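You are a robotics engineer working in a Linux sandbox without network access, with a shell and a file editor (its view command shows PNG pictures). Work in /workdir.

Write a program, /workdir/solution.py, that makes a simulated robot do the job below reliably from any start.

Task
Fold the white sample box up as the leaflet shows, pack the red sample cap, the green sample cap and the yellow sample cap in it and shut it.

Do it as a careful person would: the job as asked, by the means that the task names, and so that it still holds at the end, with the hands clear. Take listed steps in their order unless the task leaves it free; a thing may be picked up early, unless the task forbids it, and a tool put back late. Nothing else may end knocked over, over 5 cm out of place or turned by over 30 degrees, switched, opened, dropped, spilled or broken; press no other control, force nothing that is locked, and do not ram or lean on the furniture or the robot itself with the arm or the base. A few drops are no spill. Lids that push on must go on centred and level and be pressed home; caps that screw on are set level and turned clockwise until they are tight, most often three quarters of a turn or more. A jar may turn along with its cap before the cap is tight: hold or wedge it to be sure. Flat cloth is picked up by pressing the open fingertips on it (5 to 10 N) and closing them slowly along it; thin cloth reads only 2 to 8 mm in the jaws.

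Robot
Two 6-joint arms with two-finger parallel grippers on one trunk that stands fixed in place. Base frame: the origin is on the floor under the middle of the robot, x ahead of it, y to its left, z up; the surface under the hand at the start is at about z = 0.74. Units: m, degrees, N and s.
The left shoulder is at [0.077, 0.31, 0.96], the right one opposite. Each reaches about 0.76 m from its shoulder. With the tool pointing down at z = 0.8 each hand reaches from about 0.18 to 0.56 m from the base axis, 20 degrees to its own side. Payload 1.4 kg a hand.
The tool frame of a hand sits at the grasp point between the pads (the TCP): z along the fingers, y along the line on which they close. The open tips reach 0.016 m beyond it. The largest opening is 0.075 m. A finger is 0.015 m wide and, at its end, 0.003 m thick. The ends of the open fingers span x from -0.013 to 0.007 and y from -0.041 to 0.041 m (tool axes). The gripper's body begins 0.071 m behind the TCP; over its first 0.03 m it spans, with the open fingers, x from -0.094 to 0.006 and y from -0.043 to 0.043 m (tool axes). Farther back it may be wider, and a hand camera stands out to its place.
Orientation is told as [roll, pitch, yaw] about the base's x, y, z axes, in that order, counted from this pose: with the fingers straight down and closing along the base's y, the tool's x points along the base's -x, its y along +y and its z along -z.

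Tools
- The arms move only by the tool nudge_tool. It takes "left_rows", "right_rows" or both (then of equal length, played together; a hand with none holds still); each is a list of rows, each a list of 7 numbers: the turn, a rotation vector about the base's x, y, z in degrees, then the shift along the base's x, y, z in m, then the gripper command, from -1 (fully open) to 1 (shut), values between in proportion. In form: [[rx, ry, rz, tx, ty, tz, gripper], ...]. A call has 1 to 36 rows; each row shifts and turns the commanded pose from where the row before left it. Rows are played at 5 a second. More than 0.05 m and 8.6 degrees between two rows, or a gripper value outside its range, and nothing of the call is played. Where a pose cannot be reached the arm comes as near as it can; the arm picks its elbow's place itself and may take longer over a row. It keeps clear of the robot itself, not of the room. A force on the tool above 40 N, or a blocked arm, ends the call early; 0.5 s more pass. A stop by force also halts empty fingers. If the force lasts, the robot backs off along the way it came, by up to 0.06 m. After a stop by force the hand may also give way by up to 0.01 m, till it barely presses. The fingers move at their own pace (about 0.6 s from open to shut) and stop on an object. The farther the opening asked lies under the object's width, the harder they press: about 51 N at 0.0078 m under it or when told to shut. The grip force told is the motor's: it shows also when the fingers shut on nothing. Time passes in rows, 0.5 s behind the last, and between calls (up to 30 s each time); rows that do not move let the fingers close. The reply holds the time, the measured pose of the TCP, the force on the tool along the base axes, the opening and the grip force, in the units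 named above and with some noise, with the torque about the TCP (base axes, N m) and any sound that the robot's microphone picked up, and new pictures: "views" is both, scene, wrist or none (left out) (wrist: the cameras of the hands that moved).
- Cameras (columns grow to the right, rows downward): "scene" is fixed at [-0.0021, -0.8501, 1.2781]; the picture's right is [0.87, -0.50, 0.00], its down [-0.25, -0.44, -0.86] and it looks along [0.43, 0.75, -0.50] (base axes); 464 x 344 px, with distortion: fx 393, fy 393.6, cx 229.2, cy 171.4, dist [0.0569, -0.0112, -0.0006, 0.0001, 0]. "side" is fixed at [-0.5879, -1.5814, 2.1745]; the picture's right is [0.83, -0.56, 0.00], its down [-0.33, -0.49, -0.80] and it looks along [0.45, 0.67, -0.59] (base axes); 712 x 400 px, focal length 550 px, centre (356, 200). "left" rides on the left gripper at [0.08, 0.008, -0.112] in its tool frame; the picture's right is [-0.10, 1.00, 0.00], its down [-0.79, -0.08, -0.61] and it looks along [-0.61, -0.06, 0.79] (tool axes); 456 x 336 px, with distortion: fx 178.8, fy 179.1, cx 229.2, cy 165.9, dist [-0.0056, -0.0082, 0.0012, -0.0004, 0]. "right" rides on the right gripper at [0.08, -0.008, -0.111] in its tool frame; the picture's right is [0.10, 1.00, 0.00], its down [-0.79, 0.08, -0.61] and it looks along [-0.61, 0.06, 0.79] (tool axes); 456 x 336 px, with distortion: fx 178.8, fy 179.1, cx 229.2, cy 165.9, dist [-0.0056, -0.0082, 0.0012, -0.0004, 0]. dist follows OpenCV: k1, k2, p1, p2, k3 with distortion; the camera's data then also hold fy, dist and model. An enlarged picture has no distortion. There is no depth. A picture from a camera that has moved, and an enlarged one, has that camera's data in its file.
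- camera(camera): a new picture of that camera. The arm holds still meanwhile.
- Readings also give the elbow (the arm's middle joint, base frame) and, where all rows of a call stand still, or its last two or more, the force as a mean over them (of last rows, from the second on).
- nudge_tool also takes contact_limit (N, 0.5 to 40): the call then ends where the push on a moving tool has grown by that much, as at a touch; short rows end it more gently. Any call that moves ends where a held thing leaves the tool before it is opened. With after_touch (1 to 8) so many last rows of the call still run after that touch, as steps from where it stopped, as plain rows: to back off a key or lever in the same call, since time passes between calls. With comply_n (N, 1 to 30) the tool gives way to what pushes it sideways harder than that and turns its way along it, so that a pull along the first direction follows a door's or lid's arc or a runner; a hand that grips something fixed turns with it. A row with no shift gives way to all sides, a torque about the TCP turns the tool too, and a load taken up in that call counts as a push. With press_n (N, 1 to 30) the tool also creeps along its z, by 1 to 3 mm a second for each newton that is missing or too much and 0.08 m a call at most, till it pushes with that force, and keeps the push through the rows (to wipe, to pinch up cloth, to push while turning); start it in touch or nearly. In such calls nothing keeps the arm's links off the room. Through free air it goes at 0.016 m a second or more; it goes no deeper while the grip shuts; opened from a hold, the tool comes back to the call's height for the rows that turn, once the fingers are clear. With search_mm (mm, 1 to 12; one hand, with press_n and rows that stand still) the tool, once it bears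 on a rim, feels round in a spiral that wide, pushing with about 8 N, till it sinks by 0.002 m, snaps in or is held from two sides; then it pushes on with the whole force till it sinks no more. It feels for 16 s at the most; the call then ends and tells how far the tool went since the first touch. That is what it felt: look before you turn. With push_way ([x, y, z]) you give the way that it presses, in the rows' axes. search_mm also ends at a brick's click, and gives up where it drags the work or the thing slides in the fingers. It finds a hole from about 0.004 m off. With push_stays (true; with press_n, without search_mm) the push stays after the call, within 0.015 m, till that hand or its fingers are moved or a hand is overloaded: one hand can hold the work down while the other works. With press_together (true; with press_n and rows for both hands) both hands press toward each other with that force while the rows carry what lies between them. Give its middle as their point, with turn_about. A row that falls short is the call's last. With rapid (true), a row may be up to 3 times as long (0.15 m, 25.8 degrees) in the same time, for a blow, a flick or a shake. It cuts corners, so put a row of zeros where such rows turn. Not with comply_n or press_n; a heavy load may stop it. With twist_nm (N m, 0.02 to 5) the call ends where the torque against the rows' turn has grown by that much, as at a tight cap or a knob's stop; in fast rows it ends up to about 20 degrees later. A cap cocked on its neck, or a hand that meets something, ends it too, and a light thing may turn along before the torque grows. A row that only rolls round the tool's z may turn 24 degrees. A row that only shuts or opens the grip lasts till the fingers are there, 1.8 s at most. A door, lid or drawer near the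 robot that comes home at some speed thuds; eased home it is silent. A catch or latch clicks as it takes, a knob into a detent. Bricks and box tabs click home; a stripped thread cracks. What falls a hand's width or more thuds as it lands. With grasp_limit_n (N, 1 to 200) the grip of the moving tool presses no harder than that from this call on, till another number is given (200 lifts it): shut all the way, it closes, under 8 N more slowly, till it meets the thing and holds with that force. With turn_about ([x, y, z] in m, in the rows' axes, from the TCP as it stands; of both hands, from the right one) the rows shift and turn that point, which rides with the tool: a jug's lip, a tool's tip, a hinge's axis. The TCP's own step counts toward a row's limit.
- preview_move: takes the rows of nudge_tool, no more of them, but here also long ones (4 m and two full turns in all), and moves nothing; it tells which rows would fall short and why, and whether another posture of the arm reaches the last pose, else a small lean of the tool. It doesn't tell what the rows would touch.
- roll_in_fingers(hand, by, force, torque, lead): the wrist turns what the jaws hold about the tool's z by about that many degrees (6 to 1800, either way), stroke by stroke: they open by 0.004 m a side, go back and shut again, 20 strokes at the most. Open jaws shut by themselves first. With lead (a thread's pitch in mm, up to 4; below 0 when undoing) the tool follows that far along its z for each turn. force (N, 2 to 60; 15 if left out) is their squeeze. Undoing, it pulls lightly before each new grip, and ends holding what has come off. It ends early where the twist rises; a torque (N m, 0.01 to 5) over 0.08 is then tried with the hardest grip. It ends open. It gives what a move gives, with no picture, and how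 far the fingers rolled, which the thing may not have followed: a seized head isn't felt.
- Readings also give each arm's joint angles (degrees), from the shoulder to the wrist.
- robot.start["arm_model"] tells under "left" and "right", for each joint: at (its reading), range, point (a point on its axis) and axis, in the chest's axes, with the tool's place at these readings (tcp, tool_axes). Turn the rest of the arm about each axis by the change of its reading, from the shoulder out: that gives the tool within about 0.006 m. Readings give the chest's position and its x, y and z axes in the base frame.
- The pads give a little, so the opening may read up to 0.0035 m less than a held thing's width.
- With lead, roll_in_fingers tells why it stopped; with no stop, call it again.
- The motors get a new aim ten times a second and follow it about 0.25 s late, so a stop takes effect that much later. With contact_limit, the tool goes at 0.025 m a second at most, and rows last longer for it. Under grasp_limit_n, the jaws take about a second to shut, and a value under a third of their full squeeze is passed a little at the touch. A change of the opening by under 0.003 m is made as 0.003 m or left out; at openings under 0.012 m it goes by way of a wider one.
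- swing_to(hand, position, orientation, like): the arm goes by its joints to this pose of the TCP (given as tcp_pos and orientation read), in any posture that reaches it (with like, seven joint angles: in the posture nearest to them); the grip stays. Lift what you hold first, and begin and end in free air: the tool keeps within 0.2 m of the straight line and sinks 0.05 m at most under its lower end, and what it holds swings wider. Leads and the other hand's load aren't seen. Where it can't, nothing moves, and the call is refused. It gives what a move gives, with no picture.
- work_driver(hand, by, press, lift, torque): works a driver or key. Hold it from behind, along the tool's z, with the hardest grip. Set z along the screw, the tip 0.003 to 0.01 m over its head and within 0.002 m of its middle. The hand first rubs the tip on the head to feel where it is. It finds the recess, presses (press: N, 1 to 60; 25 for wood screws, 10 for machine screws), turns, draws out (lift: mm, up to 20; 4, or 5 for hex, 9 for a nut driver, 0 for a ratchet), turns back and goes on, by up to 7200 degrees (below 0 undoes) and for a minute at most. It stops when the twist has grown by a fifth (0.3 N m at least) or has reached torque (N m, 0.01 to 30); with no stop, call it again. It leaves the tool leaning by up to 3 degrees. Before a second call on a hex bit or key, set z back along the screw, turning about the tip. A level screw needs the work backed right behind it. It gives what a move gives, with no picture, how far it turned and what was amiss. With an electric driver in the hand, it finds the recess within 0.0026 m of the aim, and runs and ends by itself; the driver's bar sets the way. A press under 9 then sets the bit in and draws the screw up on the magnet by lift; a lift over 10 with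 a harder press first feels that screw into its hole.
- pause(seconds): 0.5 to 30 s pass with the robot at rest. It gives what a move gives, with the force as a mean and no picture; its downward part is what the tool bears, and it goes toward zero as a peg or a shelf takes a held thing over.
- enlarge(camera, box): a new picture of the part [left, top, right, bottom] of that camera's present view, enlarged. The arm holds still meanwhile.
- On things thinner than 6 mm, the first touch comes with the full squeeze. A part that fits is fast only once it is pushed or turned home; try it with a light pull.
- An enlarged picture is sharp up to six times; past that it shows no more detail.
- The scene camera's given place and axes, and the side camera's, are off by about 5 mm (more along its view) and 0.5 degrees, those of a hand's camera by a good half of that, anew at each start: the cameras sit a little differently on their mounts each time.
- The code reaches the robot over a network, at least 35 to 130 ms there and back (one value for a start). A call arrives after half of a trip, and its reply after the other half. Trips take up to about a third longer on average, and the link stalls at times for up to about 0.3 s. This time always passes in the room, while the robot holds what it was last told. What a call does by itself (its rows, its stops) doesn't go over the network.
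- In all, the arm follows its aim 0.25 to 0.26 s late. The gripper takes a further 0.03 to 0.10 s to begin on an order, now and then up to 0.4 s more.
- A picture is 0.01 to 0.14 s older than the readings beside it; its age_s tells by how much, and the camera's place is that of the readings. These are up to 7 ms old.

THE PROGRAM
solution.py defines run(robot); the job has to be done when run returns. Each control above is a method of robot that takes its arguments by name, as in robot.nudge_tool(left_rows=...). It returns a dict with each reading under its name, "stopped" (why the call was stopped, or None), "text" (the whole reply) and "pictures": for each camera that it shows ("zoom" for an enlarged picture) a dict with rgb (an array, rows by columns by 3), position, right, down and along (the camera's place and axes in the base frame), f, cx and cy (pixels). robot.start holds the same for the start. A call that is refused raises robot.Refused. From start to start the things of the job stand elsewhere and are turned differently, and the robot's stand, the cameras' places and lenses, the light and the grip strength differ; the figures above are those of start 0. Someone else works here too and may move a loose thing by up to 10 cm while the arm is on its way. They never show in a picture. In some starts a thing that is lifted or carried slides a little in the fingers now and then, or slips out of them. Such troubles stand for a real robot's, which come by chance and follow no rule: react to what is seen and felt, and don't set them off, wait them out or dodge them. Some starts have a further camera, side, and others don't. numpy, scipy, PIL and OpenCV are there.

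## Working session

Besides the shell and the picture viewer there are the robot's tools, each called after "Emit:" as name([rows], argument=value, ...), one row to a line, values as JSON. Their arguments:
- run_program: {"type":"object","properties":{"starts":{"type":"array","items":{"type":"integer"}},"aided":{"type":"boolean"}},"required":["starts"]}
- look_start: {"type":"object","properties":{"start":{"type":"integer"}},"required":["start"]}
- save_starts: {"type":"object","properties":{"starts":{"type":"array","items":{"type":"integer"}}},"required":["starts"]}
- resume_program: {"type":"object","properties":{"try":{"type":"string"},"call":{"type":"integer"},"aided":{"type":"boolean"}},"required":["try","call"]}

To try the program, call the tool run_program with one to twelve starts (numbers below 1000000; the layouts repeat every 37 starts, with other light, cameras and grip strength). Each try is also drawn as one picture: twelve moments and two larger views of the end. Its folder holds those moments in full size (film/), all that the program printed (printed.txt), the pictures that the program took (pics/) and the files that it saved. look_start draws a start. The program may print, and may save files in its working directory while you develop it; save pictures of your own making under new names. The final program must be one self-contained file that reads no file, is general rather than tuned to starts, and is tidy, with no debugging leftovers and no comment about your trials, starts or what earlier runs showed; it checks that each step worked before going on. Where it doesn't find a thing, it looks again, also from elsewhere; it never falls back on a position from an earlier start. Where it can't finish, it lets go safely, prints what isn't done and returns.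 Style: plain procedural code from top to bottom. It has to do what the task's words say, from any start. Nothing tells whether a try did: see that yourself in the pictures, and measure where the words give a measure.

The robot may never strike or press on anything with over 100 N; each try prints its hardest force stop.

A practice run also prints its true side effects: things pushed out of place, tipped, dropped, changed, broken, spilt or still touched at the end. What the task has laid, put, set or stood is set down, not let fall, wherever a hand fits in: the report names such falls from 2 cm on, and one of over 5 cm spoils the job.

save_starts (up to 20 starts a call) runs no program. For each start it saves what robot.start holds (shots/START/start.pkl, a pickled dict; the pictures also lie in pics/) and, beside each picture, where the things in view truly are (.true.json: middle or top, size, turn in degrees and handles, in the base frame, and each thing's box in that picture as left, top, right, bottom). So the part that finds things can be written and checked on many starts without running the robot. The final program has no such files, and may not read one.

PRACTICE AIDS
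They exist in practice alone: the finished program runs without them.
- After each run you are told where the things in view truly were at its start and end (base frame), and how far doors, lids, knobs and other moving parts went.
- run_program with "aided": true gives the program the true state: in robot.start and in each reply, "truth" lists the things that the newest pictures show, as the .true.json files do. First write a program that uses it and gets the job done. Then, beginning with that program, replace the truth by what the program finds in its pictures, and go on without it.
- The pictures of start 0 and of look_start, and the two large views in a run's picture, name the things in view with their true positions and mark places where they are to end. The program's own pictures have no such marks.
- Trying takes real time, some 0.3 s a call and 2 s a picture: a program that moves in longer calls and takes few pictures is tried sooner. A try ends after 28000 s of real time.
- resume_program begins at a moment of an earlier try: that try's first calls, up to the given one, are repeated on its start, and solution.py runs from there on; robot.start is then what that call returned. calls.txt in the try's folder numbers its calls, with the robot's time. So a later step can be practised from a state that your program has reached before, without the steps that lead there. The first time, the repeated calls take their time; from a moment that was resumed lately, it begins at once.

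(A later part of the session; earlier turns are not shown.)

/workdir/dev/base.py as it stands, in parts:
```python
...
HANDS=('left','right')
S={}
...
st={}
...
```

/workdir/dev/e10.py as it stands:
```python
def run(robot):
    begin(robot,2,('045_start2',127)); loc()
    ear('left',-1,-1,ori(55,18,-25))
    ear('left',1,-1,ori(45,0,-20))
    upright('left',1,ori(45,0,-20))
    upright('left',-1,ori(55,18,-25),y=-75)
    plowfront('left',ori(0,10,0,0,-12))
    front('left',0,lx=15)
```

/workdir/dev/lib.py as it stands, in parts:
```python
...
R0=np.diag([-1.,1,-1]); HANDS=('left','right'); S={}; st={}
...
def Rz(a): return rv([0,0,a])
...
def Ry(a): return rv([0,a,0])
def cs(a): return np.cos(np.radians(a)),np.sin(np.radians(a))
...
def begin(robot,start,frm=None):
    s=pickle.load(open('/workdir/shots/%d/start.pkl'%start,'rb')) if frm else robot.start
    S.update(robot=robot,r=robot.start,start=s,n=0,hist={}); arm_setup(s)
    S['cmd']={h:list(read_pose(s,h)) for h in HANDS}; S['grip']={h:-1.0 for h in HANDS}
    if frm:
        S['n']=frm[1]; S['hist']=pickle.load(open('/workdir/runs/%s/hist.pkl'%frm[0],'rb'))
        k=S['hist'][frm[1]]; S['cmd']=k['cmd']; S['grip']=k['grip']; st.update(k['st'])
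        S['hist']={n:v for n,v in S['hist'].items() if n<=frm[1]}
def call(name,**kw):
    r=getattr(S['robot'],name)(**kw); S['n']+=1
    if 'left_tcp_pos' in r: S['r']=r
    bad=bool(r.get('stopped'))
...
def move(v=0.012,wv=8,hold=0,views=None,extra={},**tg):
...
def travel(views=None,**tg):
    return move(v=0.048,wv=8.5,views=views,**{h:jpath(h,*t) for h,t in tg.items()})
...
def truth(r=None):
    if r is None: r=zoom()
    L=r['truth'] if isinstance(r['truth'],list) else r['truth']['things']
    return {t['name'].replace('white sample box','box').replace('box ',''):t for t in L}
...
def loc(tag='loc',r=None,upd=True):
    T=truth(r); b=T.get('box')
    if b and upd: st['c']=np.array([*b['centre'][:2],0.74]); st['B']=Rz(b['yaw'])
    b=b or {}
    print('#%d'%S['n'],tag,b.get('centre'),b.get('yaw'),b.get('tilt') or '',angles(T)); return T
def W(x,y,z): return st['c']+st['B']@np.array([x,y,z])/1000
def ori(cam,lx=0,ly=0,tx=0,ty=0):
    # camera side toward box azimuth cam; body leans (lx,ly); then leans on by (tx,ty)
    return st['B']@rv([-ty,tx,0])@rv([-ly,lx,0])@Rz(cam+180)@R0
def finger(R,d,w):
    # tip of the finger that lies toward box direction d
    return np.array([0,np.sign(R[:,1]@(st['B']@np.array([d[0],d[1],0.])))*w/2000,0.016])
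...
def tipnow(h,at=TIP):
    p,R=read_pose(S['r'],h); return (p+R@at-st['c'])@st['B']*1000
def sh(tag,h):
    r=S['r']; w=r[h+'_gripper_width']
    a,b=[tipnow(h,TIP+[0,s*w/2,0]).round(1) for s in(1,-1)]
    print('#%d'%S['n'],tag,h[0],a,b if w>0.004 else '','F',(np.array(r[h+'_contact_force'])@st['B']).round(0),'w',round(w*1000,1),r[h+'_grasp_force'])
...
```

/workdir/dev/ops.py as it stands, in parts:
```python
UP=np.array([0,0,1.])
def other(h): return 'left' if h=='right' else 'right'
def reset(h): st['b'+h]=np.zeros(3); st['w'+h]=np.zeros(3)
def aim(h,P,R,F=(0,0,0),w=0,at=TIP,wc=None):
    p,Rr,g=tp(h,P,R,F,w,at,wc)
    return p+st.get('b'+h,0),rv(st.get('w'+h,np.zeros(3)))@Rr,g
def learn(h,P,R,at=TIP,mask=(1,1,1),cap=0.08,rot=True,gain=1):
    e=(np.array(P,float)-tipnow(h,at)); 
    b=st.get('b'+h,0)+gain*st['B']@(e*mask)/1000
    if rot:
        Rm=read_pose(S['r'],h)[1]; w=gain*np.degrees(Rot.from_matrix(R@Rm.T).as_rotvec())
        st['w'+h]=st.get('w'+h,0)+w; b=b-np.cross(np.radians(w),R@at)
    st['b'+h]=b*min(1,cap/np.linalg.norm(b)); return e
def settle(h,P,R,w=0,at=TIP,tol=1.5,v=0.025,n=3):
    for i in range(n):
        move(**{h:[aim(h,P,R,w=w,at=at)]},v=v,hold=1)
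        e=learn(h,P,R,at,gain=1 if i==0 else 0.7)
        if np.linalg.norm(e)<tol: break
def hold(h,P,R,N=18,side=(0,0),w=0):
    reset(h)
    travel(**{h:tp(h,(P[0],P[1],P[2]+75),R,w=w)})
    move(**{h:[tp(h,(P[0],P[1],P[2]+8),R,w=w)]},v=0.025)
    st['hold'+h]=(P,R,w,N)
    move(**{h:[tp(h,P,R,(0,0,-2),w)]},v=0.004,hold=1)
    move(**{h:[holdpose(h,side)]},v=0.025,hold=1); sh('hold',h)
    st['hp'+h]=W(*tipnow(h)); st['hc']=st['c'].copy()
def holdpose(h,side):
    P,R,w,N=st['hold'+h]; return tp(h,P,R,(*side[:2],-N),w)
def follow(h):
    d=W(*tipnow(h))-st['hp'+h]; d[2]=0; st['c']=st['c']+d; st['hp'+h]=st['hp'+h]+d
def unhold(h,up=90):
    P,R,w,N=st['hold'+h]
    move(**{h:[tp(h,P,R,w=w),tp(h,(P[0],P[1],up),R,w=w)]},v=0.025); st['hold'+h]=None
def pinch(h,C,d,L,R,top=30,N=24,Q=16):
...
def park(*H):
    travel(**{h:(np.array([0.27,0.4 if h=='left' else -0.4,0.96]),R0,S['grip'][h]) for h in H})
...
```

View /workdir/pics/m.png

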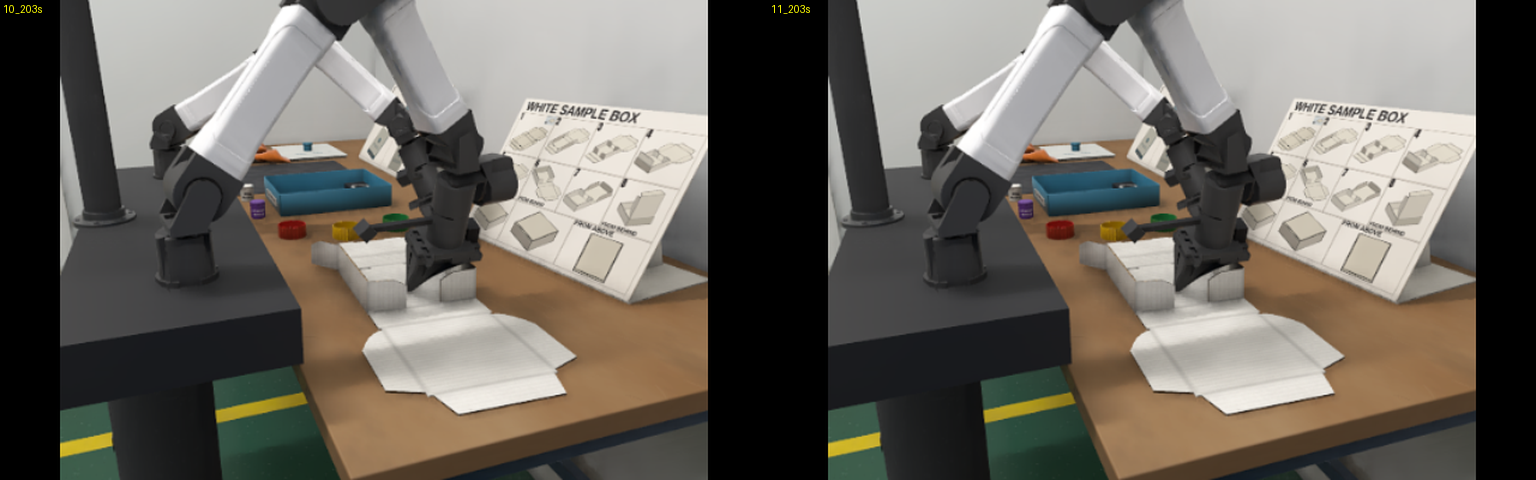

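```bash
cd /workdir && python3 - <<'E'
s=open('dev/lib.py').read()
s=s.replace("        S['hist']={n:v for n,v in S['hist'].items() if n<=frm[1]}\n","        S['hist']={n:v for n,v in S['hist'].items() if n<=frm[1]}\n        if 'left_tcp_pos' not in S['r']: S['r']=[v['r'] for n,v in sorted(S['hist'].items()) if 'left_tcp_pos' in v['r']][-1]\n        for h in HANDS: st['hp'+h]=W(*tipnow(h))\n")
open('dev/lib.py','w').write(s)
E
cat dev/lib.py dev/ops.py dev/e10.py > solution.py
```

```text
(no output)
```

Emit:
resume_program(try="045_start2", call=127, aided=true)

```text
start 2: the program ran to its end; ended at 292 s after 81 calls; force stops 0; side effects: sample carton front is still touched; sample carton inner is still touched; picture: runs/047_start2/film.png
truly, at the start (base frame, m): white sample box middle [0.409, -0.18, 0.741], turned 172.0 degrees; red sample cap middle [0.278, 0.177, 0.753], turned 145.0 degrees; white sample box inside top [0.409, -0.182, 0.743], turned 172.0 degrees; green sample cap middle [0.496, 0.147, 0.753], turned 28.0 degrees; yellow sample cap middle [0.381, 0.129, 0.753], turned 1.0 degrees; white sample box right side middle [0.298, -0.164, 0.741], turned to 0.0 degrees (shut 90.0, open 0.0); white sample box right front ear middle [0.315, -0.048, 0.741], turned to -0.0 degrees (shut 90.0, open 0.0); white sample box front wall middle [0.426, -0.064, 0.741], turned to -0.0 degrees (shut 90.0, open 0.0); white sample box right back ear middle [0.282, -0.28, 0.741], turned to 0.0 degrees (shut 90.0, open 0.0); purple paste jar middle [0.235, 0.345, 0.759], turned -90.0 degrees; white sample box inner wall middle [0.434, -0.007, 0.741], turned to 0.0 degrees (shut 90.0, open 0.0); white sample box wall top middle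 [0.43, -0.035, 0.741], turned to -0.0 degrees (shut 90.0, open 0.0); white sample box back wall middle [0.393, -0.296, 0.741], turned to -0.0 degrees (shut 90.0, open 0.0); white sample box left side middle [0.52, -0.196, 0.741], turned to 0.0 degrees (shut 90.0, open 0.0); teal box middle [0.42, 0.43, 0.767], turned -90.0 degrees; white sample box left front ear middle [0.537, -0.08, 0.741], turned to -0.0 degrees (shut 90.0, open 0.0)
truly, at the end (base frame, m): white sample box middle [0.391, -0.148, 0.742], turned 178.0 degrees; red sample cap middle [0.278, 0.177, 0.753], turned 145.0 degrees; white sample box inside top [0.391, -0.15, 0.744], turned 178.0 degrees; green sample cap middle [0.496, 0.147, 0.753], turned 28.0 degrees; yellow sample cap middle [0.381, 0.129, 0.753], turned 1.0 degrees; white sample box wall top middle [0.394, -0.061, 0.793], turned to 98.1 degrees (shut 90.0, open 0.0); white sample box inner wall middle [0.394, -0.079, 0.773], turned to 43.3 degrees (shut 90.0, open 0.0); white sample box front wall middle [0.395, -0.057, 0.768], turned to 90.5 degrees (shut 90.0, open 0.0); white sample box right front ear middle [0.338, -0.059, 0.767], turned to 92.7 degrees (shut 90.0, open 0.0); white sample box left front ear middle [0.451, -0.064, 0.767], turned to 92.7 degrees (shut 90.0, open 0.0); white sample box right back ear middle [0.329, -0.236, 0.766], turned to 85.7 degrees (shut 90.0, open 0.0); white sample box left back ear middle [0.444, -0.239, 0.766], turned to 89.1 degrees (shut 90.0, open 0.0); white sample box back wall middle [0.386, -0.265, 0.741], turned to 0.3 degrees (shut 90.0, open 0.0); white sample box right side middle [0.305, -0.144, 0.768], turned to 91.1 degrees (shut 90.0, open 0.0); white sample box left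 side middle [0.476, -0.152, 0.768], turned to 91.5 degrees (shut 90.0, open 0.0); white sample box lid middle [0.381, -0.377, 0.741], turned to 0.0 degrees (shut 90.0, open 0.0)
truly, parts that move: white sample box right side turns from 90 (shut) to 0 (open) degrees: 0 at the start, 0 to 92 on the way, 91.1 at the end; white sample box right front ear turns from 90 (shut) to 0 (open) degrees: -0 at the start, -39.3 to 172 on the way, 92.7 at the end; white sample box front wall turns from 90 (shut) to 0 (open) degrees: -0 at the start, -0 to 90.7 on the way, 90.5 at the end; white sample box right back ear turns from 90 (shut) to 0 (open) degrees: 0 at the start, 0 to 85.7 on the way, 85.7 at the end; white sample box inner wall turns from 90 (shut) to 0 (open) degrees: 0 at the start, 0 to 43.3 on the way, 43.3 at the end; white sample box wall top turns from 90 (shut) to 0 (open) degrees: -0 at the start, -0 to 98.2 on the way, 98.1 at the end; white sample box back wall turns from 90 (shut) to 0 (open) degrees: -0 at the start, -0 to 0.3 on the way, 0.3 at the end; white sample box left side turns from 90 (shut) to 0 (open) degrees: 0 at the start, 0 to 92 on the way, 91.5 at the end
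#128 loc [0.392, -0.15, 0.741] 177.0  rbe=86 lbe=89 rs=91 ls=92 rfe=-39 lfe=-40
-1,0,8 0,-1,2 0,1,0 -1,0,-1 3,0,-1 3,-1,-7 4,0,-4 4,1,-1 1,3,3 1,3,1 #142  [0.392, -0.15, 0.741] 177.0  lfe=169 ls=79 rbe=86 lbe=89 rs=91 iw=13 rfe=-39
#144 back [0.392, -0.15, 0.741] 177.0  lfe=92 rbe=86 lbe=89 rs=91 iw=13 ls=79 rfe=-39
1,-1,1 1,1,-1 -1,1,1 0,-2,-2 -2,-2,-2 -2,-1,-2 -1,-1,0 -5,4,6 -1,6,5 -2,3,3 #158  [0.392, -0.15, 0.741] 177.0  rfe=172 rs=70 lbe=89 rbe=86 ls=79 lfe=92 iw=13
#160 back [0.392, -0.15, 0.741] 177.0  rfe=94 lbe=89 rbe=86 rs=72 ls=79 iw=13 lfe=92
#162 up l [ 96.4 -59.3  43.9]  F [ 3. -2.  4.] w 0.0 41.6
#163 up [0.392, -0.15, 0.741] 177.0  rfe=94 rbe=86 rs=92 lbe=89 ls=79 lfe=92 iw=13
#165 loc [0.392, -0.15, 0.741] 177.0  rbe=86 lbe=89 rs=91 rfe=94 ls=79 lfe=92 iw=13
#167 up l [-96.4 -74.3  37.8]  F [-4. -0. -0.] w 0.0 41.6
#168 up [0.392, -0.15, 0.741] 178.0  lfe=92 rbe=86 lbe=89 ls=92 rs=91 iw=13 rfe=94
#170 loc [0.392, -0.15, 0.741] 178.0  rbe=86 lbe=89 lfe=92 rs=91 ls=92 rfe=94 iw=13
#174 pre l [  -0.6 -191.3    4.6] [  -0.1 -132.1   18.6] F [ 0. -4.  0.] w 60.8 1.4
#176 35 [ 2. -5.  3.] [0.392, -0.15, 0.741] 178.0  iw=28 wt=10 fw=12 rbe=86 lbe=89 rs=91 rfe=94 ls=92 lfe=92
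#178 65 [ 1.  1. -6.] [0.392, -0.15, 0.741] 178.0  iw=28 wt=10 rbe=86 lbe=89 fw=42 rs=91 ls=92 rfe=94 lfe=92
#180 95 [ 1. -6. -7.] [0.392, -0.15, 0.741] 178.0  iw=24 wt=8 rbe=86 lbe=89 fw=87 rs=91 ls=92 rfe=94 lfe=92
#182 back [0.392, -0.15, 0.741] 178.0  iw=15 rbe=86 lbe=89 rs=91 wt=2 ls=92 fw=42 rfe=94 lfe=92
0,0,-2 1,-5,-3 1,-3,-1 0,0,0 #191  [0.392, -0.15, 0.741] 178.0  wt=2 fw=80 iw=15 rfe=94 lfe=92 rbe=86 lbe=89 rs=91 ls=92
0,-5,-9 1,2,-1 -1,2,4 0,5,8 #196  [0.392, -0.15, 0.741] 178.0  wt=8 iw=23 fw=91 rfe=94 rbe=86 lbe=89 lfe=92 rs=91 ls=92
-1,5,7 0,3,5 #199  [0.392, -0.15, 0.741] 178.0  wt=35 iw=34 fw=91 rfe=95 lfe=94 rbe=86 lbe=89 rs=91 ls=92
-1,-2,-1 -1,-6,-4 #202  [0.392, -0.15, 0.741] 178.0  wt=57 iw=32 fw=91 rfe=95 lfe=94 rbe=86 lbe=89 rs=91 ls=92
-1,-6,-6 0,-6,-8 #205  [0.392, -0.15, 0.741] 178.0  wt=81 iw=33 fw=91 rfe=95 lfe=95 rbe=86 lbe=89 rs=91 ls=92
1,-7,-11 STOP stopped in row 2 (left hand): the held thing left the tool; the commanded pose is now the measured one
#208 abort [0.39, -0.147, 0.742] 178.0  wt=98 iw=43 fw=90 rfe=93 lfe=93 rbe=86 lbe=89 rs=91 ls=92
```

```bash
cd /workdir && cat > dev/e10.py <<'E'
def run(robot):
    begin(robot,2,('047_start2',208)); st['lax']=1
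    h='left'; o='right'; d=(0,1); reset(h); sh('now',h)
    move(right=[holdpose(o,(0,0))],v=0.03)
    def R(l): return ori(0,15,0,0,-l)
    def pose(y,z,l,w,Fy=0,Fz=0,wc=None): return aim(h,(0,y,z),R(l),(0,Fy,Fz),w,finger(R(l),d,w),wc)
    move(left=[pose(-58,22,3,38,0,-4)],hold=2); sh('a',h); loc(upd=False)
    p,Rr,g=pose(-80,18,0,12,0,-2)
    move(left=[(p,Rr,1)],v=0.004,hold=5,extra=dict(grasp_limit_n=25)); sh('a',h); loc(upd=False)
    move(left=[(p,Rr,1)],hold=5); sh('a',h); loc(upd=False)
    move(left=[pose(-72,18,0,30)],hold=2,extra=dict(grasp_limit_n=200)); sh('a',h); loc(upd=False)
    move(left=[pose(-72,90,0,30)],hold=2); loc(upd=False)
E
cat dev/lib.py dev/ops.py dev/e10.py > solution.py
```

```text
(no output)
```

Emit:
resume_program(try="047_start2", call=208, aided=true)

```text
start 2: the program ran to its end; ended at 303 s after 11 calls; force stops 0; side effects: sample carton is still touched; picture: runs/048_start2/film.png
truly, at the start (base frame, m): white sample box middle [0.409, -0.18, 0.741], turned 172.0 degrees; red sample cap middle [0.278, 0.177, 0.753], turned 145.0 degrees; white sample box inside top [0.409, -0.182, 0.743], turned 172.0 degrees; green sample cap middle [0.496, 0.147, 0.753], turned 28.0 degrees; yellow sample cap middle [0.381, 0.129, 0.753], turned 1.0 degrees; white sample box right side middle [0.298, -0.164, 0.741], turned to 0.0 degrees (shut 90.0, open 0.0); white sample box right front ear middle [0.315, -0.048, 0.741], turned to -0.0 degrees (shut 90.0, open 0.0); white sample box front wall middle [0.426, -0.064, 0.741], turned to -0.0 degrees (shut 90.0, open 0.0); white sample box right back ear middle [0.282, -0.28, 0.741], turned to 0.0 degrees (shut 90.0, open 0.0); purple paste jar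 middle [0.235, 0.345, 0.759], turned -90.0 degrees; white sample box inner wall middle [0.434, -0.007, 0.741], turned to 0.0 degrees (shut 90.0, open 0.0); white sample box wall top middle [0.43, -0.035, 0.741], turned to -0.0 degrees (shut 90.0, open 0.0); white sample box back wall middle [0.393, -0.296, 0.741], turned to -0.0 degrees (shut 90.0, open 0.0); white sample box left side middle [0.52, -0.196, 0.741], turned to 0.0 degrees (shut 90.0, open 0.0); teal box middle [0.42, 0.43, 0.767], turned -90.0 degrees; white sample box left front ear middle [0.537, -0.08, 0.741], turned to -0.0 degrees (shut 90.0, open 0.0)
truly, at the end (base frame, m): white sample box middle [0.391, -0.149, 0.741], turned 178.0 degrees; red sample cap middle [0.278, 0.177, 0.753], turned 145.0 degrees; white sample box inside top [0.391, -0.15, 0.743], turned 178.0 degrees; green sample cap middle [0.496, 0.147, 0.753], turned 28.0 degrees; yellow sample cap middle [0.381, 0.129, 0.753], turned 1.0 degrees; white sample box inner wall middle [0.396, -0.048, 0.803], turned to 34.5 degrees (shut 90.0, open 0.0); white sample box wall top middle [0.397, -0.027, 0.785], turned to 56.4 degrees (shut 90.0, open 0.0); white sample box left back ear middle [0.445, -0.24, 0.766], turned to 89.1 degrees (shut 90.0, open 0.0); white sample box right back ear middle [0.33, -0.236, 0.766], turned to 85.7 degrees (shut 90.0, open 0.0); white sample box back wall middle [0.386, -0.266, 0.742], turned to 0.0 degrees (shut 90.0, open 0.0); white sample box front wall middle [0.396, -0.041, 0.762], turned to 52.2 degrees (shut 90.0, open 0.0); white sample box right front ear middle [0.339, -0.058, 0.766], turned to 89.4 degrees (shut 90.0, open 0.0); white sample box left front ear middle [0.452, -0.063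, 0.766], turned to 89.5 degrees (shut 90.0, open 0.0); white sample box right side middle [0.305, -0.145, 0.767], turned to 91.1 degrees (shut 90.0, open 0.0); white sample box left side middle [0.477, -0.152, 0.767], turned to 91.4 degrees (shut 90.0, open 0.0); white sample box lid middle [0.381, -0.378, 0.742], turned to -0.0 degrees (shut 90.0, open 0.0)
truly, parts that move: white sample box right side turns from 90 (shut) to 0 (open) degrees: 0 at the start, 0 to 92 on the way, 91.1 at the end; white sample box right front ear turns from 90 (shut) to 0 (open) degrees: -0 at the start, -39.3 to 172 on the way, 89.4 at the end; white sample box front wall turns from 90 (shut) to 0 (open) degrees: -0 at the start, -0 to 90.7 on the way, 52.2 at the end; white sample box right back ear turns from 90 (shut) to 0 (open) degrees: 0 at the start, 0 to 85.7 on the way, 85.7 at the end; white sample box inner wall turns from 90 (shut) to 0 (open) degrees: 0 at the start, 0 to 65.6 on the way, 34.5 at the end; white sample box wall top turns from 90 (shut) to 0 (open) degrees: -0 at the start, -0 to 98.2 on the way, 56.4 at the end; white sample box back wall turns from 90 (shut) to 0 (open) degrees: -0 at the start, -0 to 0.3 on the way, 0 at the end; white sample box left side turns from 90 (shut) to 0 (open) degrees: 0 at the start, 0 to 92 on the way, 91.4 at the end
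#208 now l [ -0.5 -91.6  33.3] [ -0.2 -64.6  33.6] F [ 0.  0. -1.] w 27.0 4.8
#210 a l [ -2.1 -93.2  19.4] [ -2.1 -55.1  21.4] F [-0. -0.  3.] w 38.2 0.7
#211 loc [0.391, -0.148, 0.741] 178.0  iw=42 fw=89 wt=98 rfe=90 lfe=91 lbe=89 rbe=86 rs=91 ls=92
#212 a l [ -1.3 -92.4  19.1] [ -1.3 -70.4  19.5] F [ 1. -1.  3.] w 22.0 21.6
#213 loc [0.391, -0.148, 0.741] 178.0  iw=65 fw=89 wt=95 rfe=90 lfe=90 lbe=89 rbe=86 rs=91 ls=92
#214 a l [ -1.3 -92.3  19. ] [ -1.3 -70.7  19.4] F [-0. -1.  3.] w 21.6 19.9
#215 loc [0.391, -0.148, 0.741] 178.0  iw=66 fw=89 wt=95 rfe=90 lfe=90 lbe=89 rbe=86 rs=91 ls=92
#216 a l [ -2.7 -93.6  19.9] [ -2.7 -64.1  20.8] F [ 0. -0.  2.] w 29.5 0.5
#217 loc [0.391, -0.148, 0.741] 178.0  iw=56 fw=88 wt=94 rfe=90 lfe=90 lbe=89 rbe=86 rs=91 ls=92
#219 loc [0.391, -0.149, 0.741] 178.0  iw=34 wt=56 lbe=89 rbe=86 fw=52 rfe=89 lfe=90 rs=91 ls=91
```

```bash
cd /workdir && cat > dev/e10.py <<'E'
def run(robot):
    begin(robot,2,('048_start2',214)); st['lax']=1
    h='left'; o='right'; d=(0,1); reset(h); sh('now',h)
    def R(l): return ori(0,15,0,0,-l)
    def pose(y,z,l,w,Fy=0,Fz=0,wc=None): return aim(h,(0,y,z),R(l),(0,Fy,Fz),w,finger(R(l),d,w),wc)
    p,Rr,g=pose(-80,18,0,12,0,-2)
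    for G in(32,40,200):
        move(left=[(p,Rr,1)],hold=5,extra=dict(grasp_limit_n=G)); sh('a',h); loc(upd=False)
        if S['r']['left_gripper_width']<0.012: break
    move(left=[pose(-72,18,0,30)],hold=2,extra=dict(grasp_limit_n=200)); sh('a',h); loc(upd=False)
    move(left=[pose(-72,90,0,30)],hold=2); loc(upd=False)
E
cat dev/lib.py dev/ops.py dev/e10.py > solution.py
```

```text
(no output)
```

Emit:
resume_program(try="048_start2", call=214, aided=true)

```text
start 2: the program ran to its end; ended at 309 s after 10 calls; force stops 0; side effects: sample carton is still touched; picture: runs/049_start2/film.png
truly, at the start (base frame, m): white sample box middle [0.409, -0.18, 0.741], turned 172.0 degrees; red sample cap middle [0.278, 0.177, 0.753], turned 145.0 degrees; white sample box inside top [0.409, -0.182, 0.743], turned 172.0 degrees; green sample cap middle [0.496, 0.147, 0.753], turned 28.0 degrees; yellow sample cap middle [0.381, 0.129, 0.753], turned 1.0 degrees; white sample box right side middle [0.298, -0.164, 0.741], turned to 0.0 degrees (shut 90.0, open 0.0); white sample box right front ear middle [0.315, -0.048, 0.741], turned to -0.0 degrees (shut 90.0, open 0.0); white sample box front wall middle [0.426, -0.064, 0.741], turned to -0.0 degrees (shut 90.0, open 0.0); white sample box right back ear middle [0.282, -0.28, 0.741], turned to 0.0 degrees (shut 90.0, open 0.0); purple paste jar middle [0.235, 0.345, 0.759], turned -90.0 degrees; white sample box inner wall middle [0.434, -0.007, 0.741], turned to 0.0 degrees (shut 90.0, open 0.0); white sample box wall top middle [0.43, -0.035, 0.741], turned to -0.0 degrees (shut 90.0, open 0.0); white sample box back wall middle [0.393, -0.296, 0.741], turned to -0.0 degrees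 (shut 90.0, open 0.0); white sample box left side middle [0.52, -0.196, 0.741], turned to 0.0 degrees (shut 90.0, open 0.0); teal box middle [0.42, 0.43, 0.767], turned -90.0 degrees; white sample box left front ear middle [0.537, -0.08, 0.741], turned to -0.0 degrees (shut 90.0, open 0.0)
truly, at the end (base frame, m): white sample box middle [0.391, -0.149, 0.741], turned 178.0 degrees; red sample cap middle [0.278, 0.177, 0.753], turned 145.0 degrees; white sample box inside top [0.391, -0.15, 0.743], turned 178.0 degrees; green sample cap middle [0.496, 0.147, 0.753], turned 28.0 degrees; yellow sample cap middle [0.381, 0.129, 0.753], turned 1.0 degrees; white sample box inner wall middle [0.396, -0.05, 0.801], turned to 41.5 degrees (shut 90.0, open 0.0); white sample box wall top middle [0.397, -0.027, 0.785], turned to 56.4 degrees (shut 90.0, open 0.0); white sample box left back ear middle [0.445, -0.24, 0.766], turned to 89.1 degrees (shut 90.0, open 0.0); white sample box right back ear middle [0.33, -0.236, 0.766], turned to 85.7 degrees (shut 90.0, open 0.0); white sample box back wall middle [0.386, -0.266, 0.741], turned to 0.0 degrees (shut 90.0, open 0.0); white sample box front wall middle [0.396, -0.041, 0.762], turned to 52.2 degrees (shut 90.0, open 0.0); white sample box right front ear middle [0.338, -0.058, 0.766], turned to 89.4 degrees (shut 90.0, open 0.0); white sample box left front ear middle [0.452, -0.063, 0.766], turned to 89.5 degrees (shut 90.0, open 0.0); white sample box right side middle [0.305, -0.145, 0.767], turned to 91.1 degrees (shut 90.0, open 0.0); white sample box left side middle [0.477, -0.152, 0.767], turned to 91.4 degrees (shut 90.0, open 0.0); white sample box lid middle [0.381, -0.378, 0.741], turned to -0.0 degrees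 (shut 90.0, open 0.0)
truly, parts that move: white sample box right side turns from 90 (shut) to 0 (open) degrees: 0 at the start, 0 to 91.1 on the way, 91.1 at the end; white sample box right front ear turns from 90 (shut) to 0 (open) degrees: -0 at the start, -0 to 92.7 on the way, 89.4 at the end; white sample box front wall turns from 90 (shut) to 0 (open) degrees: -0 at the start, -0 to 90.5 on the way, 52.2 at the end; white sample box right back ear turns from 90 (shut) to 0 (open) degrees: 0 at the start, 0 to 85.7 on the way, 85.7 at the end; white sample box inner wall turns from 90 (shut) to 0 (open) degrees: 0 at the start, 0 to 75.9 on the way, 41.5 at the end; white sample box wall top turns from 90 (shut) to 0 (open) degrees: -0 at the start, -0 to 98.1 on the way, 56.4 at the end; white sample box back wall turns from 90 (shut) to 0 (open) degrees: -0 at the start, -0 to 0.3 on the way, 0 at the end; white sample box left side turns from 90 (shut) to 0 (open) degrees: 0 at the start, 0 to 91.5 on the way, 91.4 at the end
#214 now l [ -1.4 -92.2  18.8] [ -1.4 -70.6  19.2] F [ 1. -1.  2.] w 21.6 21.0
#215 a l [ -1.5 -92.2  18.8] [ -1.5 -71.3  19.2] F [ 1. -2.  4.] w 20.9 30.2
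#216 loc [0.391, -0.148, 0.741] 178.0  iw=70 fw=89 wt=92 rfe=90 lbe=89 rbe=86 rs=91 ls=92
#217 a l [ -1.3 -91.9  18.8] [ -1.3 -71.4  19.2] F [ 2. -3.  4.] w 20.5 32.8
#218 loc [0.391, -0.148, 0.741] 178.0  iw=71 fw=89 wt=91 rfe=90 lbe=89 rbe=86 rs=91 ls=92
#219 a l [ -1.3 -91.7  18.8] [ -1.3 -71.9  19.2] F [ 2. -4.  5.] w 19.8 51.8
#220 loc [0.391, -0.148, 0.741] 178.0  iw=76 fw=89 wt=88 rfe=90 lbe=89 rbe=86 rs=91 ls=92
#221 a l [ -3.4 -93.8  20.5] [ -3.4 -64.3  21.3] F [0. 1. 1.] w 29.5 1.1
#222 loc [0.391, -0.148, 0.741] 178.0  iw=64 fw=88 wt=87 rfe=90 lbe=89 rbe=86 rs=91 ls=91
#224 loc [0.391, -0.149, 0.741] 178.0  iw=42 wt=56 lbe=89 rbe=86 fw=52 rfe=89 lfe=90 rs=91 ls=91
```

```bash
cd /workdir && cat > dev/e10.py <<'E'
def run(robot):
    begin(robot,2,('048_start2',214)); st['lax']=1
    h='left'; o='right'; d=(0,1); reset(h); sh('now',h)
    def R(l): return ori(0,15,0,0,-l)
    def pose(y,z,l,w,Fy=0,Fz=0,wc=None): return aim(h,(0,y,z),R(l),(0,Fy,Fz),w,finger(R(l),d,w),wc)
    for l in(-8,10,-8,10,-8,10,0):
        p,Rr,g=pose(-86,15,l,0,0,-2)
        move(left=[(p,Rr,1)],wv=4,hold=1,extra=dict(grasp_limit_n=30)); sh('a%d'%l,h); loc(upd=False)
    move(left=[pose(-72,18,0,30)],hold=2,extra=dict(grasp_limit_n=200)); sh('a',h); loc(upd=False)
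    move(left=[pose(-72,90,0,30)],hold=2); loc(upd=False)
E
cat dev/lib.py dev/ops.py dev/e10.py > solution.py
```

```text
(no output)
```

Emit:
resume_program(try="048_start2", call=214, aided=true)

```text
start 2: the program ran to its end; ended at 318 s after 18 calls; force stops 0; side effects: sample carton is still touched; picture: runs/050_start2/film.png
truly, at the start (base frame, m): white sample box middle [0.409, -0.18, 0.741], turned 172.0 degrees; red sample cap middle [0.278, 0.177, 0.753], turned 145.0 degrees; white sample box inside top [0.409, -0.182, 0.743], turned 172.0 degrees; green sample cap middle [0.496, 0.147, 0.753], turned 28.0 degrees; yellow sample cap middle [0.381, 0.129, 0.753], turned 1.0 degrees; white sample box right side middle [0.298, -0.164, 0.741], turned to 0.0 degrees (shut 90.0, open 0.0); white sample box right front ear middle [0.315, -0.048, 0.741], turned to -0.0 degrees (shut 90.0, open 0.0); white sample box front wall middle [0.426, -0.064, 0.741], turned to -0.0 degrees (shut 90.0, open 0.0); white sample box right back ear middle [0.282, -0.28, 0.741], turned to 0.0 degrees (shut 90.0, open 0.0); purple paste jar middle [0.235, 0.345, 0.759], turned -90.0 degrees; white sample box inner wall middle [0.434, -0.007, 0.741], turned to 0.0 degrees (shut 90.0, open 0.0); white sample box wall top middle [0.43, -0.035, 0.741], turned to -0.0 degrees (shut 90.0, open 0.0); white sample box back wall middle [0.393, -0.296, 0.741], turned to -0.0 degrees (shut 90.0, open 0.0); white sample box left side middle [0.52, -0.196, 0.741], turned to 0.0 degrees (shut 90.0, open 0.0); teal box middle [0.42, 0.43, 0.767], turned -90.0 degrees; white sample box left front ear middle [0.537, -0.08, 0.741], turned to -0.0 degrees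 (shut 90.0, open 0.0)
truly, at the end (base frame, m): white sample box middle [0.394, -0.146, 0.741], turned 180.0 degrees; red sample cap middle [0.278, 0.177, 0.753], turned 145.0 degrees; white sample box inside top [0.393, -0.148, 0.743], turned 180.0 degrees; green sample cap middle [0.496, 0.147, 0.753], turned 28.0 degrees; yellow sample cap middle [0.381, 0.129, 0.753], turned 1.0 degrees; white sample box wall top middle [0.394, -0.058, 0.793], turned to 80.6 degrees (shut 90.0, open 0.0); white sample box inner wall middle [0.394, -0.061, 0.768], turned to 98.5 degrees (shut 90.0, open 0.0); white sample box front wall middle [0.394, -0.054, 0.767], turned to 89.5 degrees (shut 90.0, open 0.0); white sample box left back ear middle [0.45, -0.235, 0.766], turned to 89.1 degrees (shut 90.0, open 0.0); white sample box right back ear middle [0.335, -0.236, 0.767], turned to 85.7 degrees (shut 90.0, open 0.0); white sample box back wall middle [0.392, -0.263, 0.741], turned to 0.0 degrees (shut 90.0, open 0.0); white sample box right front ear middle [0.337, -0.057, 0.767], turned to 89.6 degrees (shut 90.0, open 0.0); white sample box right side middle [0.307, -0.145, 0.767], turned to 90.8 degrees (shut 90.0, open 0.0); white sample box left side middle [0.479, -0.147, 0.767], turned to 91.2 degrees (shut 90.0, open 0.0); white sample box lid middle [0.392, -0.375, 0.741], turned to -0.0 degrees (shut 90.0, open 0.0); white sample box right lid wing middle [0.29, -0.378, 0.742], turned to 0.0 degrees (shut 90.0, open 0.0)
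truly, parts that move: white sample box right side turns from 90 (shut) to 0 (open) degrees: 0 at the start, 0 to 91.1 on the way, 90.8 at the end; white sample box right front ear turns from 90 (shut) to 0 (open) degrees: -0 at the start, -0 to 92.7 on the way, 89.6 at the end; white sample box front wall turns from 90 (shut) to 0 (open) degrees: -0 at the start, -0 to 90.6 on the way, 89.5 at the end; white sample box right back ear turns from 90 (shut) to 0 (open) degrees: 0 at the start, 0 to 85.7 on the way, 85.7 at the end; white sample box inner wall turns from 90 (shut) to 0 (open) degrees: 0 at the start, 0 to 110.3 on the way, 98.5 at the end; white sample box wall top turns from 90 (shut) to 0 (open) degrees: -0 at the start, -0 to 94.7 on the way, 80.6 at the end; white sample box back wall turns from 90 (shut) to 0 (open) degrees: -0 at the start, -0 to -0 on the way, 0 at the end; white sample box left side turns from 90 (shut) to 0 (open) degrees: 0 at the start, 0 to 91.5 on the way, 91.2 at the end
#214 now l [ -1.4 -92.2  18.8] [ -1.4 -70.6  19.2] F [ 1. -1.  2.] w 21.6 21.0
#215 a-8 l [ -1.  -92.1  21.9] [ -0.8 -69.5  19.7] F [ 2. -7.  4.] w 22.7 33.9
#216 loc [0.391, -0.148, 0.741] 178.0  iw=73 fw=91 wt=88 rfe=93 lbe=89 rbe=86 rs=91 ls=91
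#217 a10 l [ -3.  -92.2  19.2] [ -2.3 -78.4  21.3] F [-3.  3.  6.] w 14.0 31.5
#218 loc [0.391, -0.148, 0.741] 178.0  iw=103 fw=89 wt=70 rfe=90 lbe=89 rbe=86 rs=91 ls=91
#219 a-8 l [ -1.1 -92.3  21.7] [ -0.9 -82.   20.5] F [ 1. -5.  4.] w 10.4 26.3
#220 loc [0.391, -0.148, 0.741] 178.0  iw=110 fw=90 wt=70 rfe=90 lbe=89 rbe=86 rs=91 ls=91
#221 a10 l [ -3.1 -92.8  18.3] [ -2.3 -80.   20.1] F [-1.  3.  5.] w 13.0 30.3
#222 loc [0.392, -0.147, 0.741] 178.0  iw=109 fw=90 wt=66 rfe=90 lbe=89 rbe=86 rs=91 ls=91
#223 a-8 l [ -1.1 -93.5  20. ] [ -0.8 -82.8  18.6] F [ 3. -6.  4.] w 10.8 29.1
#224 loc [0.392, -0.148, 0.741] 178.0  iw=103 fw=90 wt=78 rfe=90 lbe=89 rbe=86 rs=91 ls=91
#225 a10 l [ -3.  -94.3  16.5] [ -2.3 -81.4  18.2] F [-1.  3.  4.] w 13.0 31.0
#226 loc [0.393, -0.146, 0.741] 180.0  iw=106 fw=90 wt=73 rfe=90 lbe=89 rbe=86 rs=91 ls=91
SOUND 227 click, click
#227 a0 l [ -1.3 -92.8  17.3] [ -1.  -83.8  17.1] F [ 2. -2.  6.] w 9.0 27.4
#228 loc [0.393, -0.146, 0.741] 180.0  iw=100 fw=90 wt=81 rfe=90 lbe=89 rbe=86 rs=91 ls=91
#229 a l [ -2.6 -98.5  16.6] [ -2.4 -68.6  16.8] F [ 0. -1. -1.] w 29.9 0.1
#230 loc [0.394, -0.146, 0.741] 180.0  iw=98 fw=90 wt=81 rfe=90 lbe=89 rbe=86 rs=91 ls=91
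#232 loc [0.394, -0.146, 0.741] 180.0  wt=81 iw=98 fw=90 lbe=89 rbe=86 rfe=90 rs=91 ls=91
```

```bash
cd /workdir && cat >> dev/ops.py <<'E'
def yawnow(): return np.degrees(np.arctan2(st['B'][1,0],st['B'][0,0]))
def carry(h,Rf,c1,yaw1):
    reset(h); P=np.array([0,-88.3,30.]); travel(**{h:aim(h,P+55*UP,Rf(),w=40)}); settle(h,P+45*UP,Rf(),40,n=1)
    move(**{h:[aim(h,P,Rf(),w=40)]},v=0.02,hold=1); move(**{h:[aim(h,P,Rf())]},hold=5,extra=dict(grasp_limit_n=20)); sh('grip',h)
    c0=st['c'].copy(); y0=yawnow(); dy=(yaw1-y0+180)%360-180; L=[]
    for t in np.linspace(0,1,6)[1:]:
        st['c']=c0+t*(np.array([*c1,0.74])-c0); st['B']=Rz(y0+t*dy); L.append(aim(h,P,Rf(),(0,0,-1)))
    move(**{h:L},v=0.015,hold=1); settle(h,P,Rf(),n=2)
    move(**{h:[aim(h,P,Rf(),w=40)]},hold=3,extra=dict(grasp_limit_n=200)); move(**{h:[aim(h,P+60*UP,Rf(),w=40)]},v=0.02); loc('carried')
def pack(h,c,P,cam,lean=0):
    def Rw(a): return Rz(a)@Ry(lean)@Rz(180)@R0
    reset(h); A=(np.array([*c,0.74])-st['c'])@st['B']*1000; R=Rw(np.degrees(np.arctan2(0.3-c[1],0.06-c[0])))
    travel(**{h:aim(h,A+90*UP,R,w=75)}); settle(h,A+40*UP,R,75,n=2)
    move(**{h:[aim(h,A+6*UP,R,w=75)]},v=0.012,hold=1); move(**{h:[aim(h,A+6*UP,R)]},hold=5,extra=dict(grasp_limit_n=10)); sh('cap',h)
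    move(**{h:[aim(h,A+90*UP,R)]},v=0.02); R=Rw(cam+yawnow()); P=np.array([*P,0.]); reset(h)
    travel(**{h:aim(h,P+90*UP,R)}); settle(h,P+45*UP,R,n=2); move(**{h:[aim(h,P+8*UP,R)]},v=0.012,hold=1)
    move(**{h:[aim(h,P+8*UP,R,w=68)]},hold=2,extra=dict(grasp_limit_n=200)); move(**{h:[aim(h,P+90*UP,R,w=68)]},v=0.02)
def plow2(h,C,d,L,R,th0,Fp=5,w=60,Fs=(7,11)):
    C=np.array([*C,0.]); d=np.array([*d,0.]); o=other(h); r=L-9
    at=finger(R,d,w); reset(h)
    def pt(x,z): return C+x*d+z*UP
    def pose(x,z,F=(0,0,0)): return aim(h,pt(x,z),R,F,w,at)
    c,s=cs(th0); z0=3; buy=L*s-z0
    travel(**{h:pose(L*c+12,L*s+25)})
    settle(h,pt(L*c+8,z0+1),R,w,at,v=0.012,n=2)
    move(**{h:[pose(L*c+3*s,z0,-5*d)],o:[holdpose(o,4*d)]},v=0.012,hold=1); follow(o)
    def arc(th):
        c,s=cs(th); n=-s*d+c*UP; e=c*d+s*UP
        if th<=90: x=L*c+3*s; z=L*s-np.interp(th,[th0,90],[buy,L-r])+3*(1-c)
        else: x=r*c+3*s; z=3+r*s-3*c
        return x,z,Fp*n*min(1,(th-th0)/25)-e*np.interp(th,[th0,70],[5,0])
    T=[th0,50,75,95,115,135,155]
    for a,b in zip(T,T[1:]):
        P=[pose(*arc(t)) for t in np.linspace(a,b,2+int((b-a)/8))[1:]]; x,z,F=arc(b)
        move(**{h:P,o:[holdpose(o,-0.8*F)]},v=0.02,hold=1); follow(o)
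        e=learn(h,pt(x,z),R,at,cap=0.04); print(b,e.round(0),end=' ')
    print(); reset(h)
    for Fn in Fs:
        F=Fn*(-UP-0.1*d)
        move(**{h:[pose(-r+2,6,F)],o:[holdpose(o,-0.8*F)]},v=0.015,hold=1); follow(o); u=tipnow(h,at)-C; loc('%d %s'%(Fn,np.round([u@d,u[2]],1)),upd=False)
    move(**{h:[pose(r*cs(a)[0]+3,3+r*cs(a)[1]+3) for a in np.linspace(160,90,5)]+[pose(15,r+5),pose(20,80)],o:[holdpose(o,(0,0))]},v=0.02); return loc('back')
E
cat > dev/e10.py <<'E'
def run(robot):
    begin(robot,2,('050_start2',232))
    unhold('right',90); park('right')
    carry('left',lambda:ori(0,10,-3),(0.40,-0.03),180)
    pack('left',(0.381,0.129),(0,35),270+20,10)
    pack('left',(0.496,0.147),(-33,-25),315,10)
    pack('left',(0.278,0.177),(36,-25),315,10)
    T=truth(); print([(k[0],((np.array(t['centre'])-st['c'])@st['B']*1000).round(),t.get('tilt')) for k,t in T.items() if 'cap' in k])
    carry('left',lambda:ori(0,5,0),(0.40,0.04),180)
    for sx in(1,-1):
        park('left') if sx>0 else None
        pinch('right',(sx*82,265),(sx,0),43.5,ori(90,0,8),top=28); T=loc('pinched')
        if sx>0: hold('left',(5,180,3),ori(0,14,-20),18)
        plow2('right',(sx*82,265),(sx,0),43.5,ori(90,0,20,sx*5,0),T['right lid wing' if sx>0 else 'left lid wing']['now'])
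E
cat dev/lib.py dev/ops.py dev/e10.py > solution.py
```

```text
(no output)
```

Emit:
resume_program(try="050_start2", call=232, aided=true)

```text
start 2: the program ran to its end; ended at 512 s after 114 calls; force stops 1, the hardest at 40 N; side effects: sample carton lid is still touched; picture: runs/051_start2/film.png
truly, at the start (base frame, m): white sample box middle [0.409, -0.18, 0.741], turned 172.0 degrees; red sample cap middle [0.278, 0.177, 0.753], turned 145.0 degrees; white sample box inside top [0.409, -0.182, 0.743], turned 172.0 degrees; green sample cap middle [0.496, 0.147, 0.753], turned 28.0 degrees; yellow sample cap middle [0.381, 0.129, 0.753], turned 1.0 degrees; white sample box right side middle [0.298, -0.164, 0.741], turned to 0.0 degrees (shut 90.0, open 0.0); white sample box right front ear middle [0.315, -0.048, 0.741], turned to -0.0 degrees (shut 90.0, open 0.0); white sample box front wall middle [0.426, -0.064, 0.741], turned to -0.0 degrees (shut 90.0, open 0.0); white sample box right back ear middle [0.282, -0.28, 0.741], turned to 0.0 degrees (shut 90.0, open 0.0); purple paste jar middle [0.235, 0.345, 0.759], turned -90.0 degrees; white sample box inner wall middle [0.434, -0.007, 0.741], turned to 0.0 degrees (shut 90.0, open 0.0); white sample box wall top middle [0.43, -0.035, 0.741], turned to -0.0 degrees (shut 90.0, open 0.0); white sample box back wall middle [0.393, -0.296, 0.741], turned to -0.0 degrees (shut 90.0, open 0.0); white sample box left side middle [0.52, -0.196, 0.741], turned to 0.0 degrees (shut 90.0, open 0.0); teal box middle [0.42, 0.43, 0.767], turned -90.0 degrees; white sample box left front ear middle [0.537, -0.08, 0.741], turned to -0.0 degrees (shut 90.0, open 0.0)
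truly, at the end (base frame, m): white sample box middle [0.404, 0.036, 0.742], turned -173.0 degrees; red sample cap middle [0.365, 0.052, 0.756], turned 136.0 degrees; white sample box inside top [0.404, 0.034, 0.743], turned -173.0 degrees; green sample cap middle [0.434, 0.063, 0.756], turned 8.0 degrees; yellow sample cap middle [0.402, -0.001, 0.756], turned -35.0 degrees; white sample box left lid wing middle [0.534, -0.183, 0.742], turned to 0.0 degrees (shut 90.0, open 0.0); white sample box lid middle [0.432, -0.192, 0.741], turned to 0.0 degrees (shut 90.0, open 0.0); white sample box left back ear middle [0.472, -0.045, 0.767], turned to 89.0 degrees (shut 90.0, open 0.0); white sample box back wall middle [0.418, -0.081, 0.741], turned to -0.0 degrees (shut 90.0, open 0.0); white sample box right back ear middle [0.358, -0.061, 0.767], turned to 85.6 degrees (shut 90.0, open 0.0); box leaflet middle [0.742, -0.121, 0.873], turned -82.0 degrees; white sample box lid flap middle [0.445, -0.298, 0.742], turned to 0.2 degrees (shut 90.0, open 0.0); white sample box right lid wing middle [0.333, -0.208, 0.748], turned to 20.3 degrees (shut 90.0, open 0.0); white sample box left side middle [0.489, 0.046, 0.767], turned to 90.8 degrees (shut 90.0, open 0.0); white sample box right side middle [0.318, 0.025, 0.767], turned to 90.8 degrees (shut 90.0, open 0.0); white sample box inner wall middle [0.393, 0.12, 0.768], turned to 98.0 degrees (shut 90.0, open 0.0)
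truly, parts that move: white sample box right side turns from 90 (shut) to 0 (open) degrees: 0 at the start, 0 to 91.1 on the way, 90.8 at the end; white sample box right front ear turns from 90 (shut) to 0 (open) degrees: -0 at the start, -0 to 92.7 on the way, 89.6 at the end; white sample box front wall turns from 90 (shut) to 0 (open) degrees: -0 at the start, -0 to 90.6 on the way, 89.5 at the end; white sample box right back ear turns from 90 (shut) to 0 (open) degrees: 0 at the start, 0 to 85.7 on the way, 85.6 at the end; white sample box inner wall turns from 90 (shut) to 0 (open) degrees: 0 at the start, 0 to 110.3 on the way, 98 at the end; white sample box wall top turns from 90 (shut) to 0 (open) degrees: -0 at the start, -0 to 94.7 on the way, 81.1 at the end; white sample box back wall turns from 90 (shut) to 0 (open) degrees: -0 at the start, -2.5 to -0 on the way, -0 at the end; white sample box left side turns from 90 (shut) to 0 (open) degrees: 0 at the start, 0 to 91.5 on the way, 90.8 at the end
[  9.  87.   2.  88.  70. -92.] 0.0118
IK! right [ 0.568 -0.208  0.795] [  9.  87.   2.  88.  70. -92.] 0.0064
95 [-44.  13.  35.] IK! right [ 0.578 -0.213  0.795] [  8.  87.   2.  88.  70. -92.] 0.0165
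IK! right [ 0.574 -0.213  0.794] [  8.  87.   2.  88.  70. -92.] 0.013
IK! right [ 0.57  -0.214  0.793] [  8.  87.   2.  88.  70. -92.] 0.0076
IK! left [ 0.505 -0.128  0.758] [40. 91.  5. 60. 85. 45.] 0.0139
REACH 338 left hand out of reach, approached as far as the arm can row 1 (row 1: the arm is stretched; short by 0.008 m and 0.0 degrees)
115 [-39.  14.  33.] IK! right [ 0.575 -0.217  0.792] [  8.  87.   2.  88.  70. -93.] 0.0124
IK! right [ 0.571 -0.217  0.79 ] [  8.  87.   2.  88.  70. -93.] 0.0076
IK! right [ 0.568 -0.218  0.787] [  8.  79.  21.  87.  70. -93.] 0.0357
IK! left [ 0.512 -0.13   0.758] [39. 91.  5. 59. 85. 45.] 0.021
REACH 339 left hand out of reach, approached as far as the arm can row 1 (row 1: the arm is stretched; short by 0.004 m and 1.0 degrees)
135 [-28.  14.  27.] IK! right [ 0.565 -0.218  0.784] [  8.  87.   5.  88.  70. -93.] 0.0033
IK! right [ 0.563 -0.219  0.781] [  8.  82.  16.  88.  70. -93.] 0.0026
IK! left [ 0.513 -0.13   0.758] [39. 91.  5. 59. 85. 45.] 0.0211
155 [-17.  13.  19.] 
IK! left [ 0.51  -0.131  0.758] [40. 91.  5. 59. 85. 45.] 0.0195
REACH 341 right hand out of reach, approached as far as the arm can row 4 (row 4: the arm would meet the other arm; short by 0.012 m and 3.0 degrees
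#342 7 [-44.5  -0.5] [0.406, 0.035, 0.742] -173.0  lbe=89 rbe=86 rlw=20 ls=91 rs=91 iw=98
IK! left [ 0.507 -0.132  0.758] [40. 91.  5. 59. 85. 45.] 0.0178
REACH 343 right hand out of reach, approached as far as the arm can row 1 (row 1: the arm would meet the other arm; short by 0.004 m and 1.0 degrees
#344 11 [-44.8  -1. ] [0.406, 0.035, 0.742] -173.0  lbe=89 rbe=86 rlw=20 ls=91 rs=91 iw=98
IK! right [ 0.567 -0.219  0.792] [  7.  88.   2.  88.  70. -93.] 0.0075
IK! right [ 0.577 -0.217  0.796] [  8.  87.   2.  88.  70. -93.] 0.0162
IK! right [ 0.587 -0.215  0.798] [  8.  71.  33.  77.  70. -92.] 0.0174
IK! right [ 0.599 -0.213  0.797] [  8.  74.  29.  78.  70. -92.] 0.0251
IK! right [ 0.604 -0.212  0.838] [  8.  72.  24.  79.  70. -92.] 0.0417
IK! left [ 0.507 -0.132  0.758] [40. 91.  5. 59. 85. 45.] 0.0177
REACH 345 right hand out of reach, approached as far as the arm can row 8 (row 8: the arm can't take that pose from this posture; short by 0.003 m a
#346 back [0.404, 0.036, 0.742] -173.0  lbe=89 rbe=86 rlw=20 ls=91 rs=91 iw=98
```

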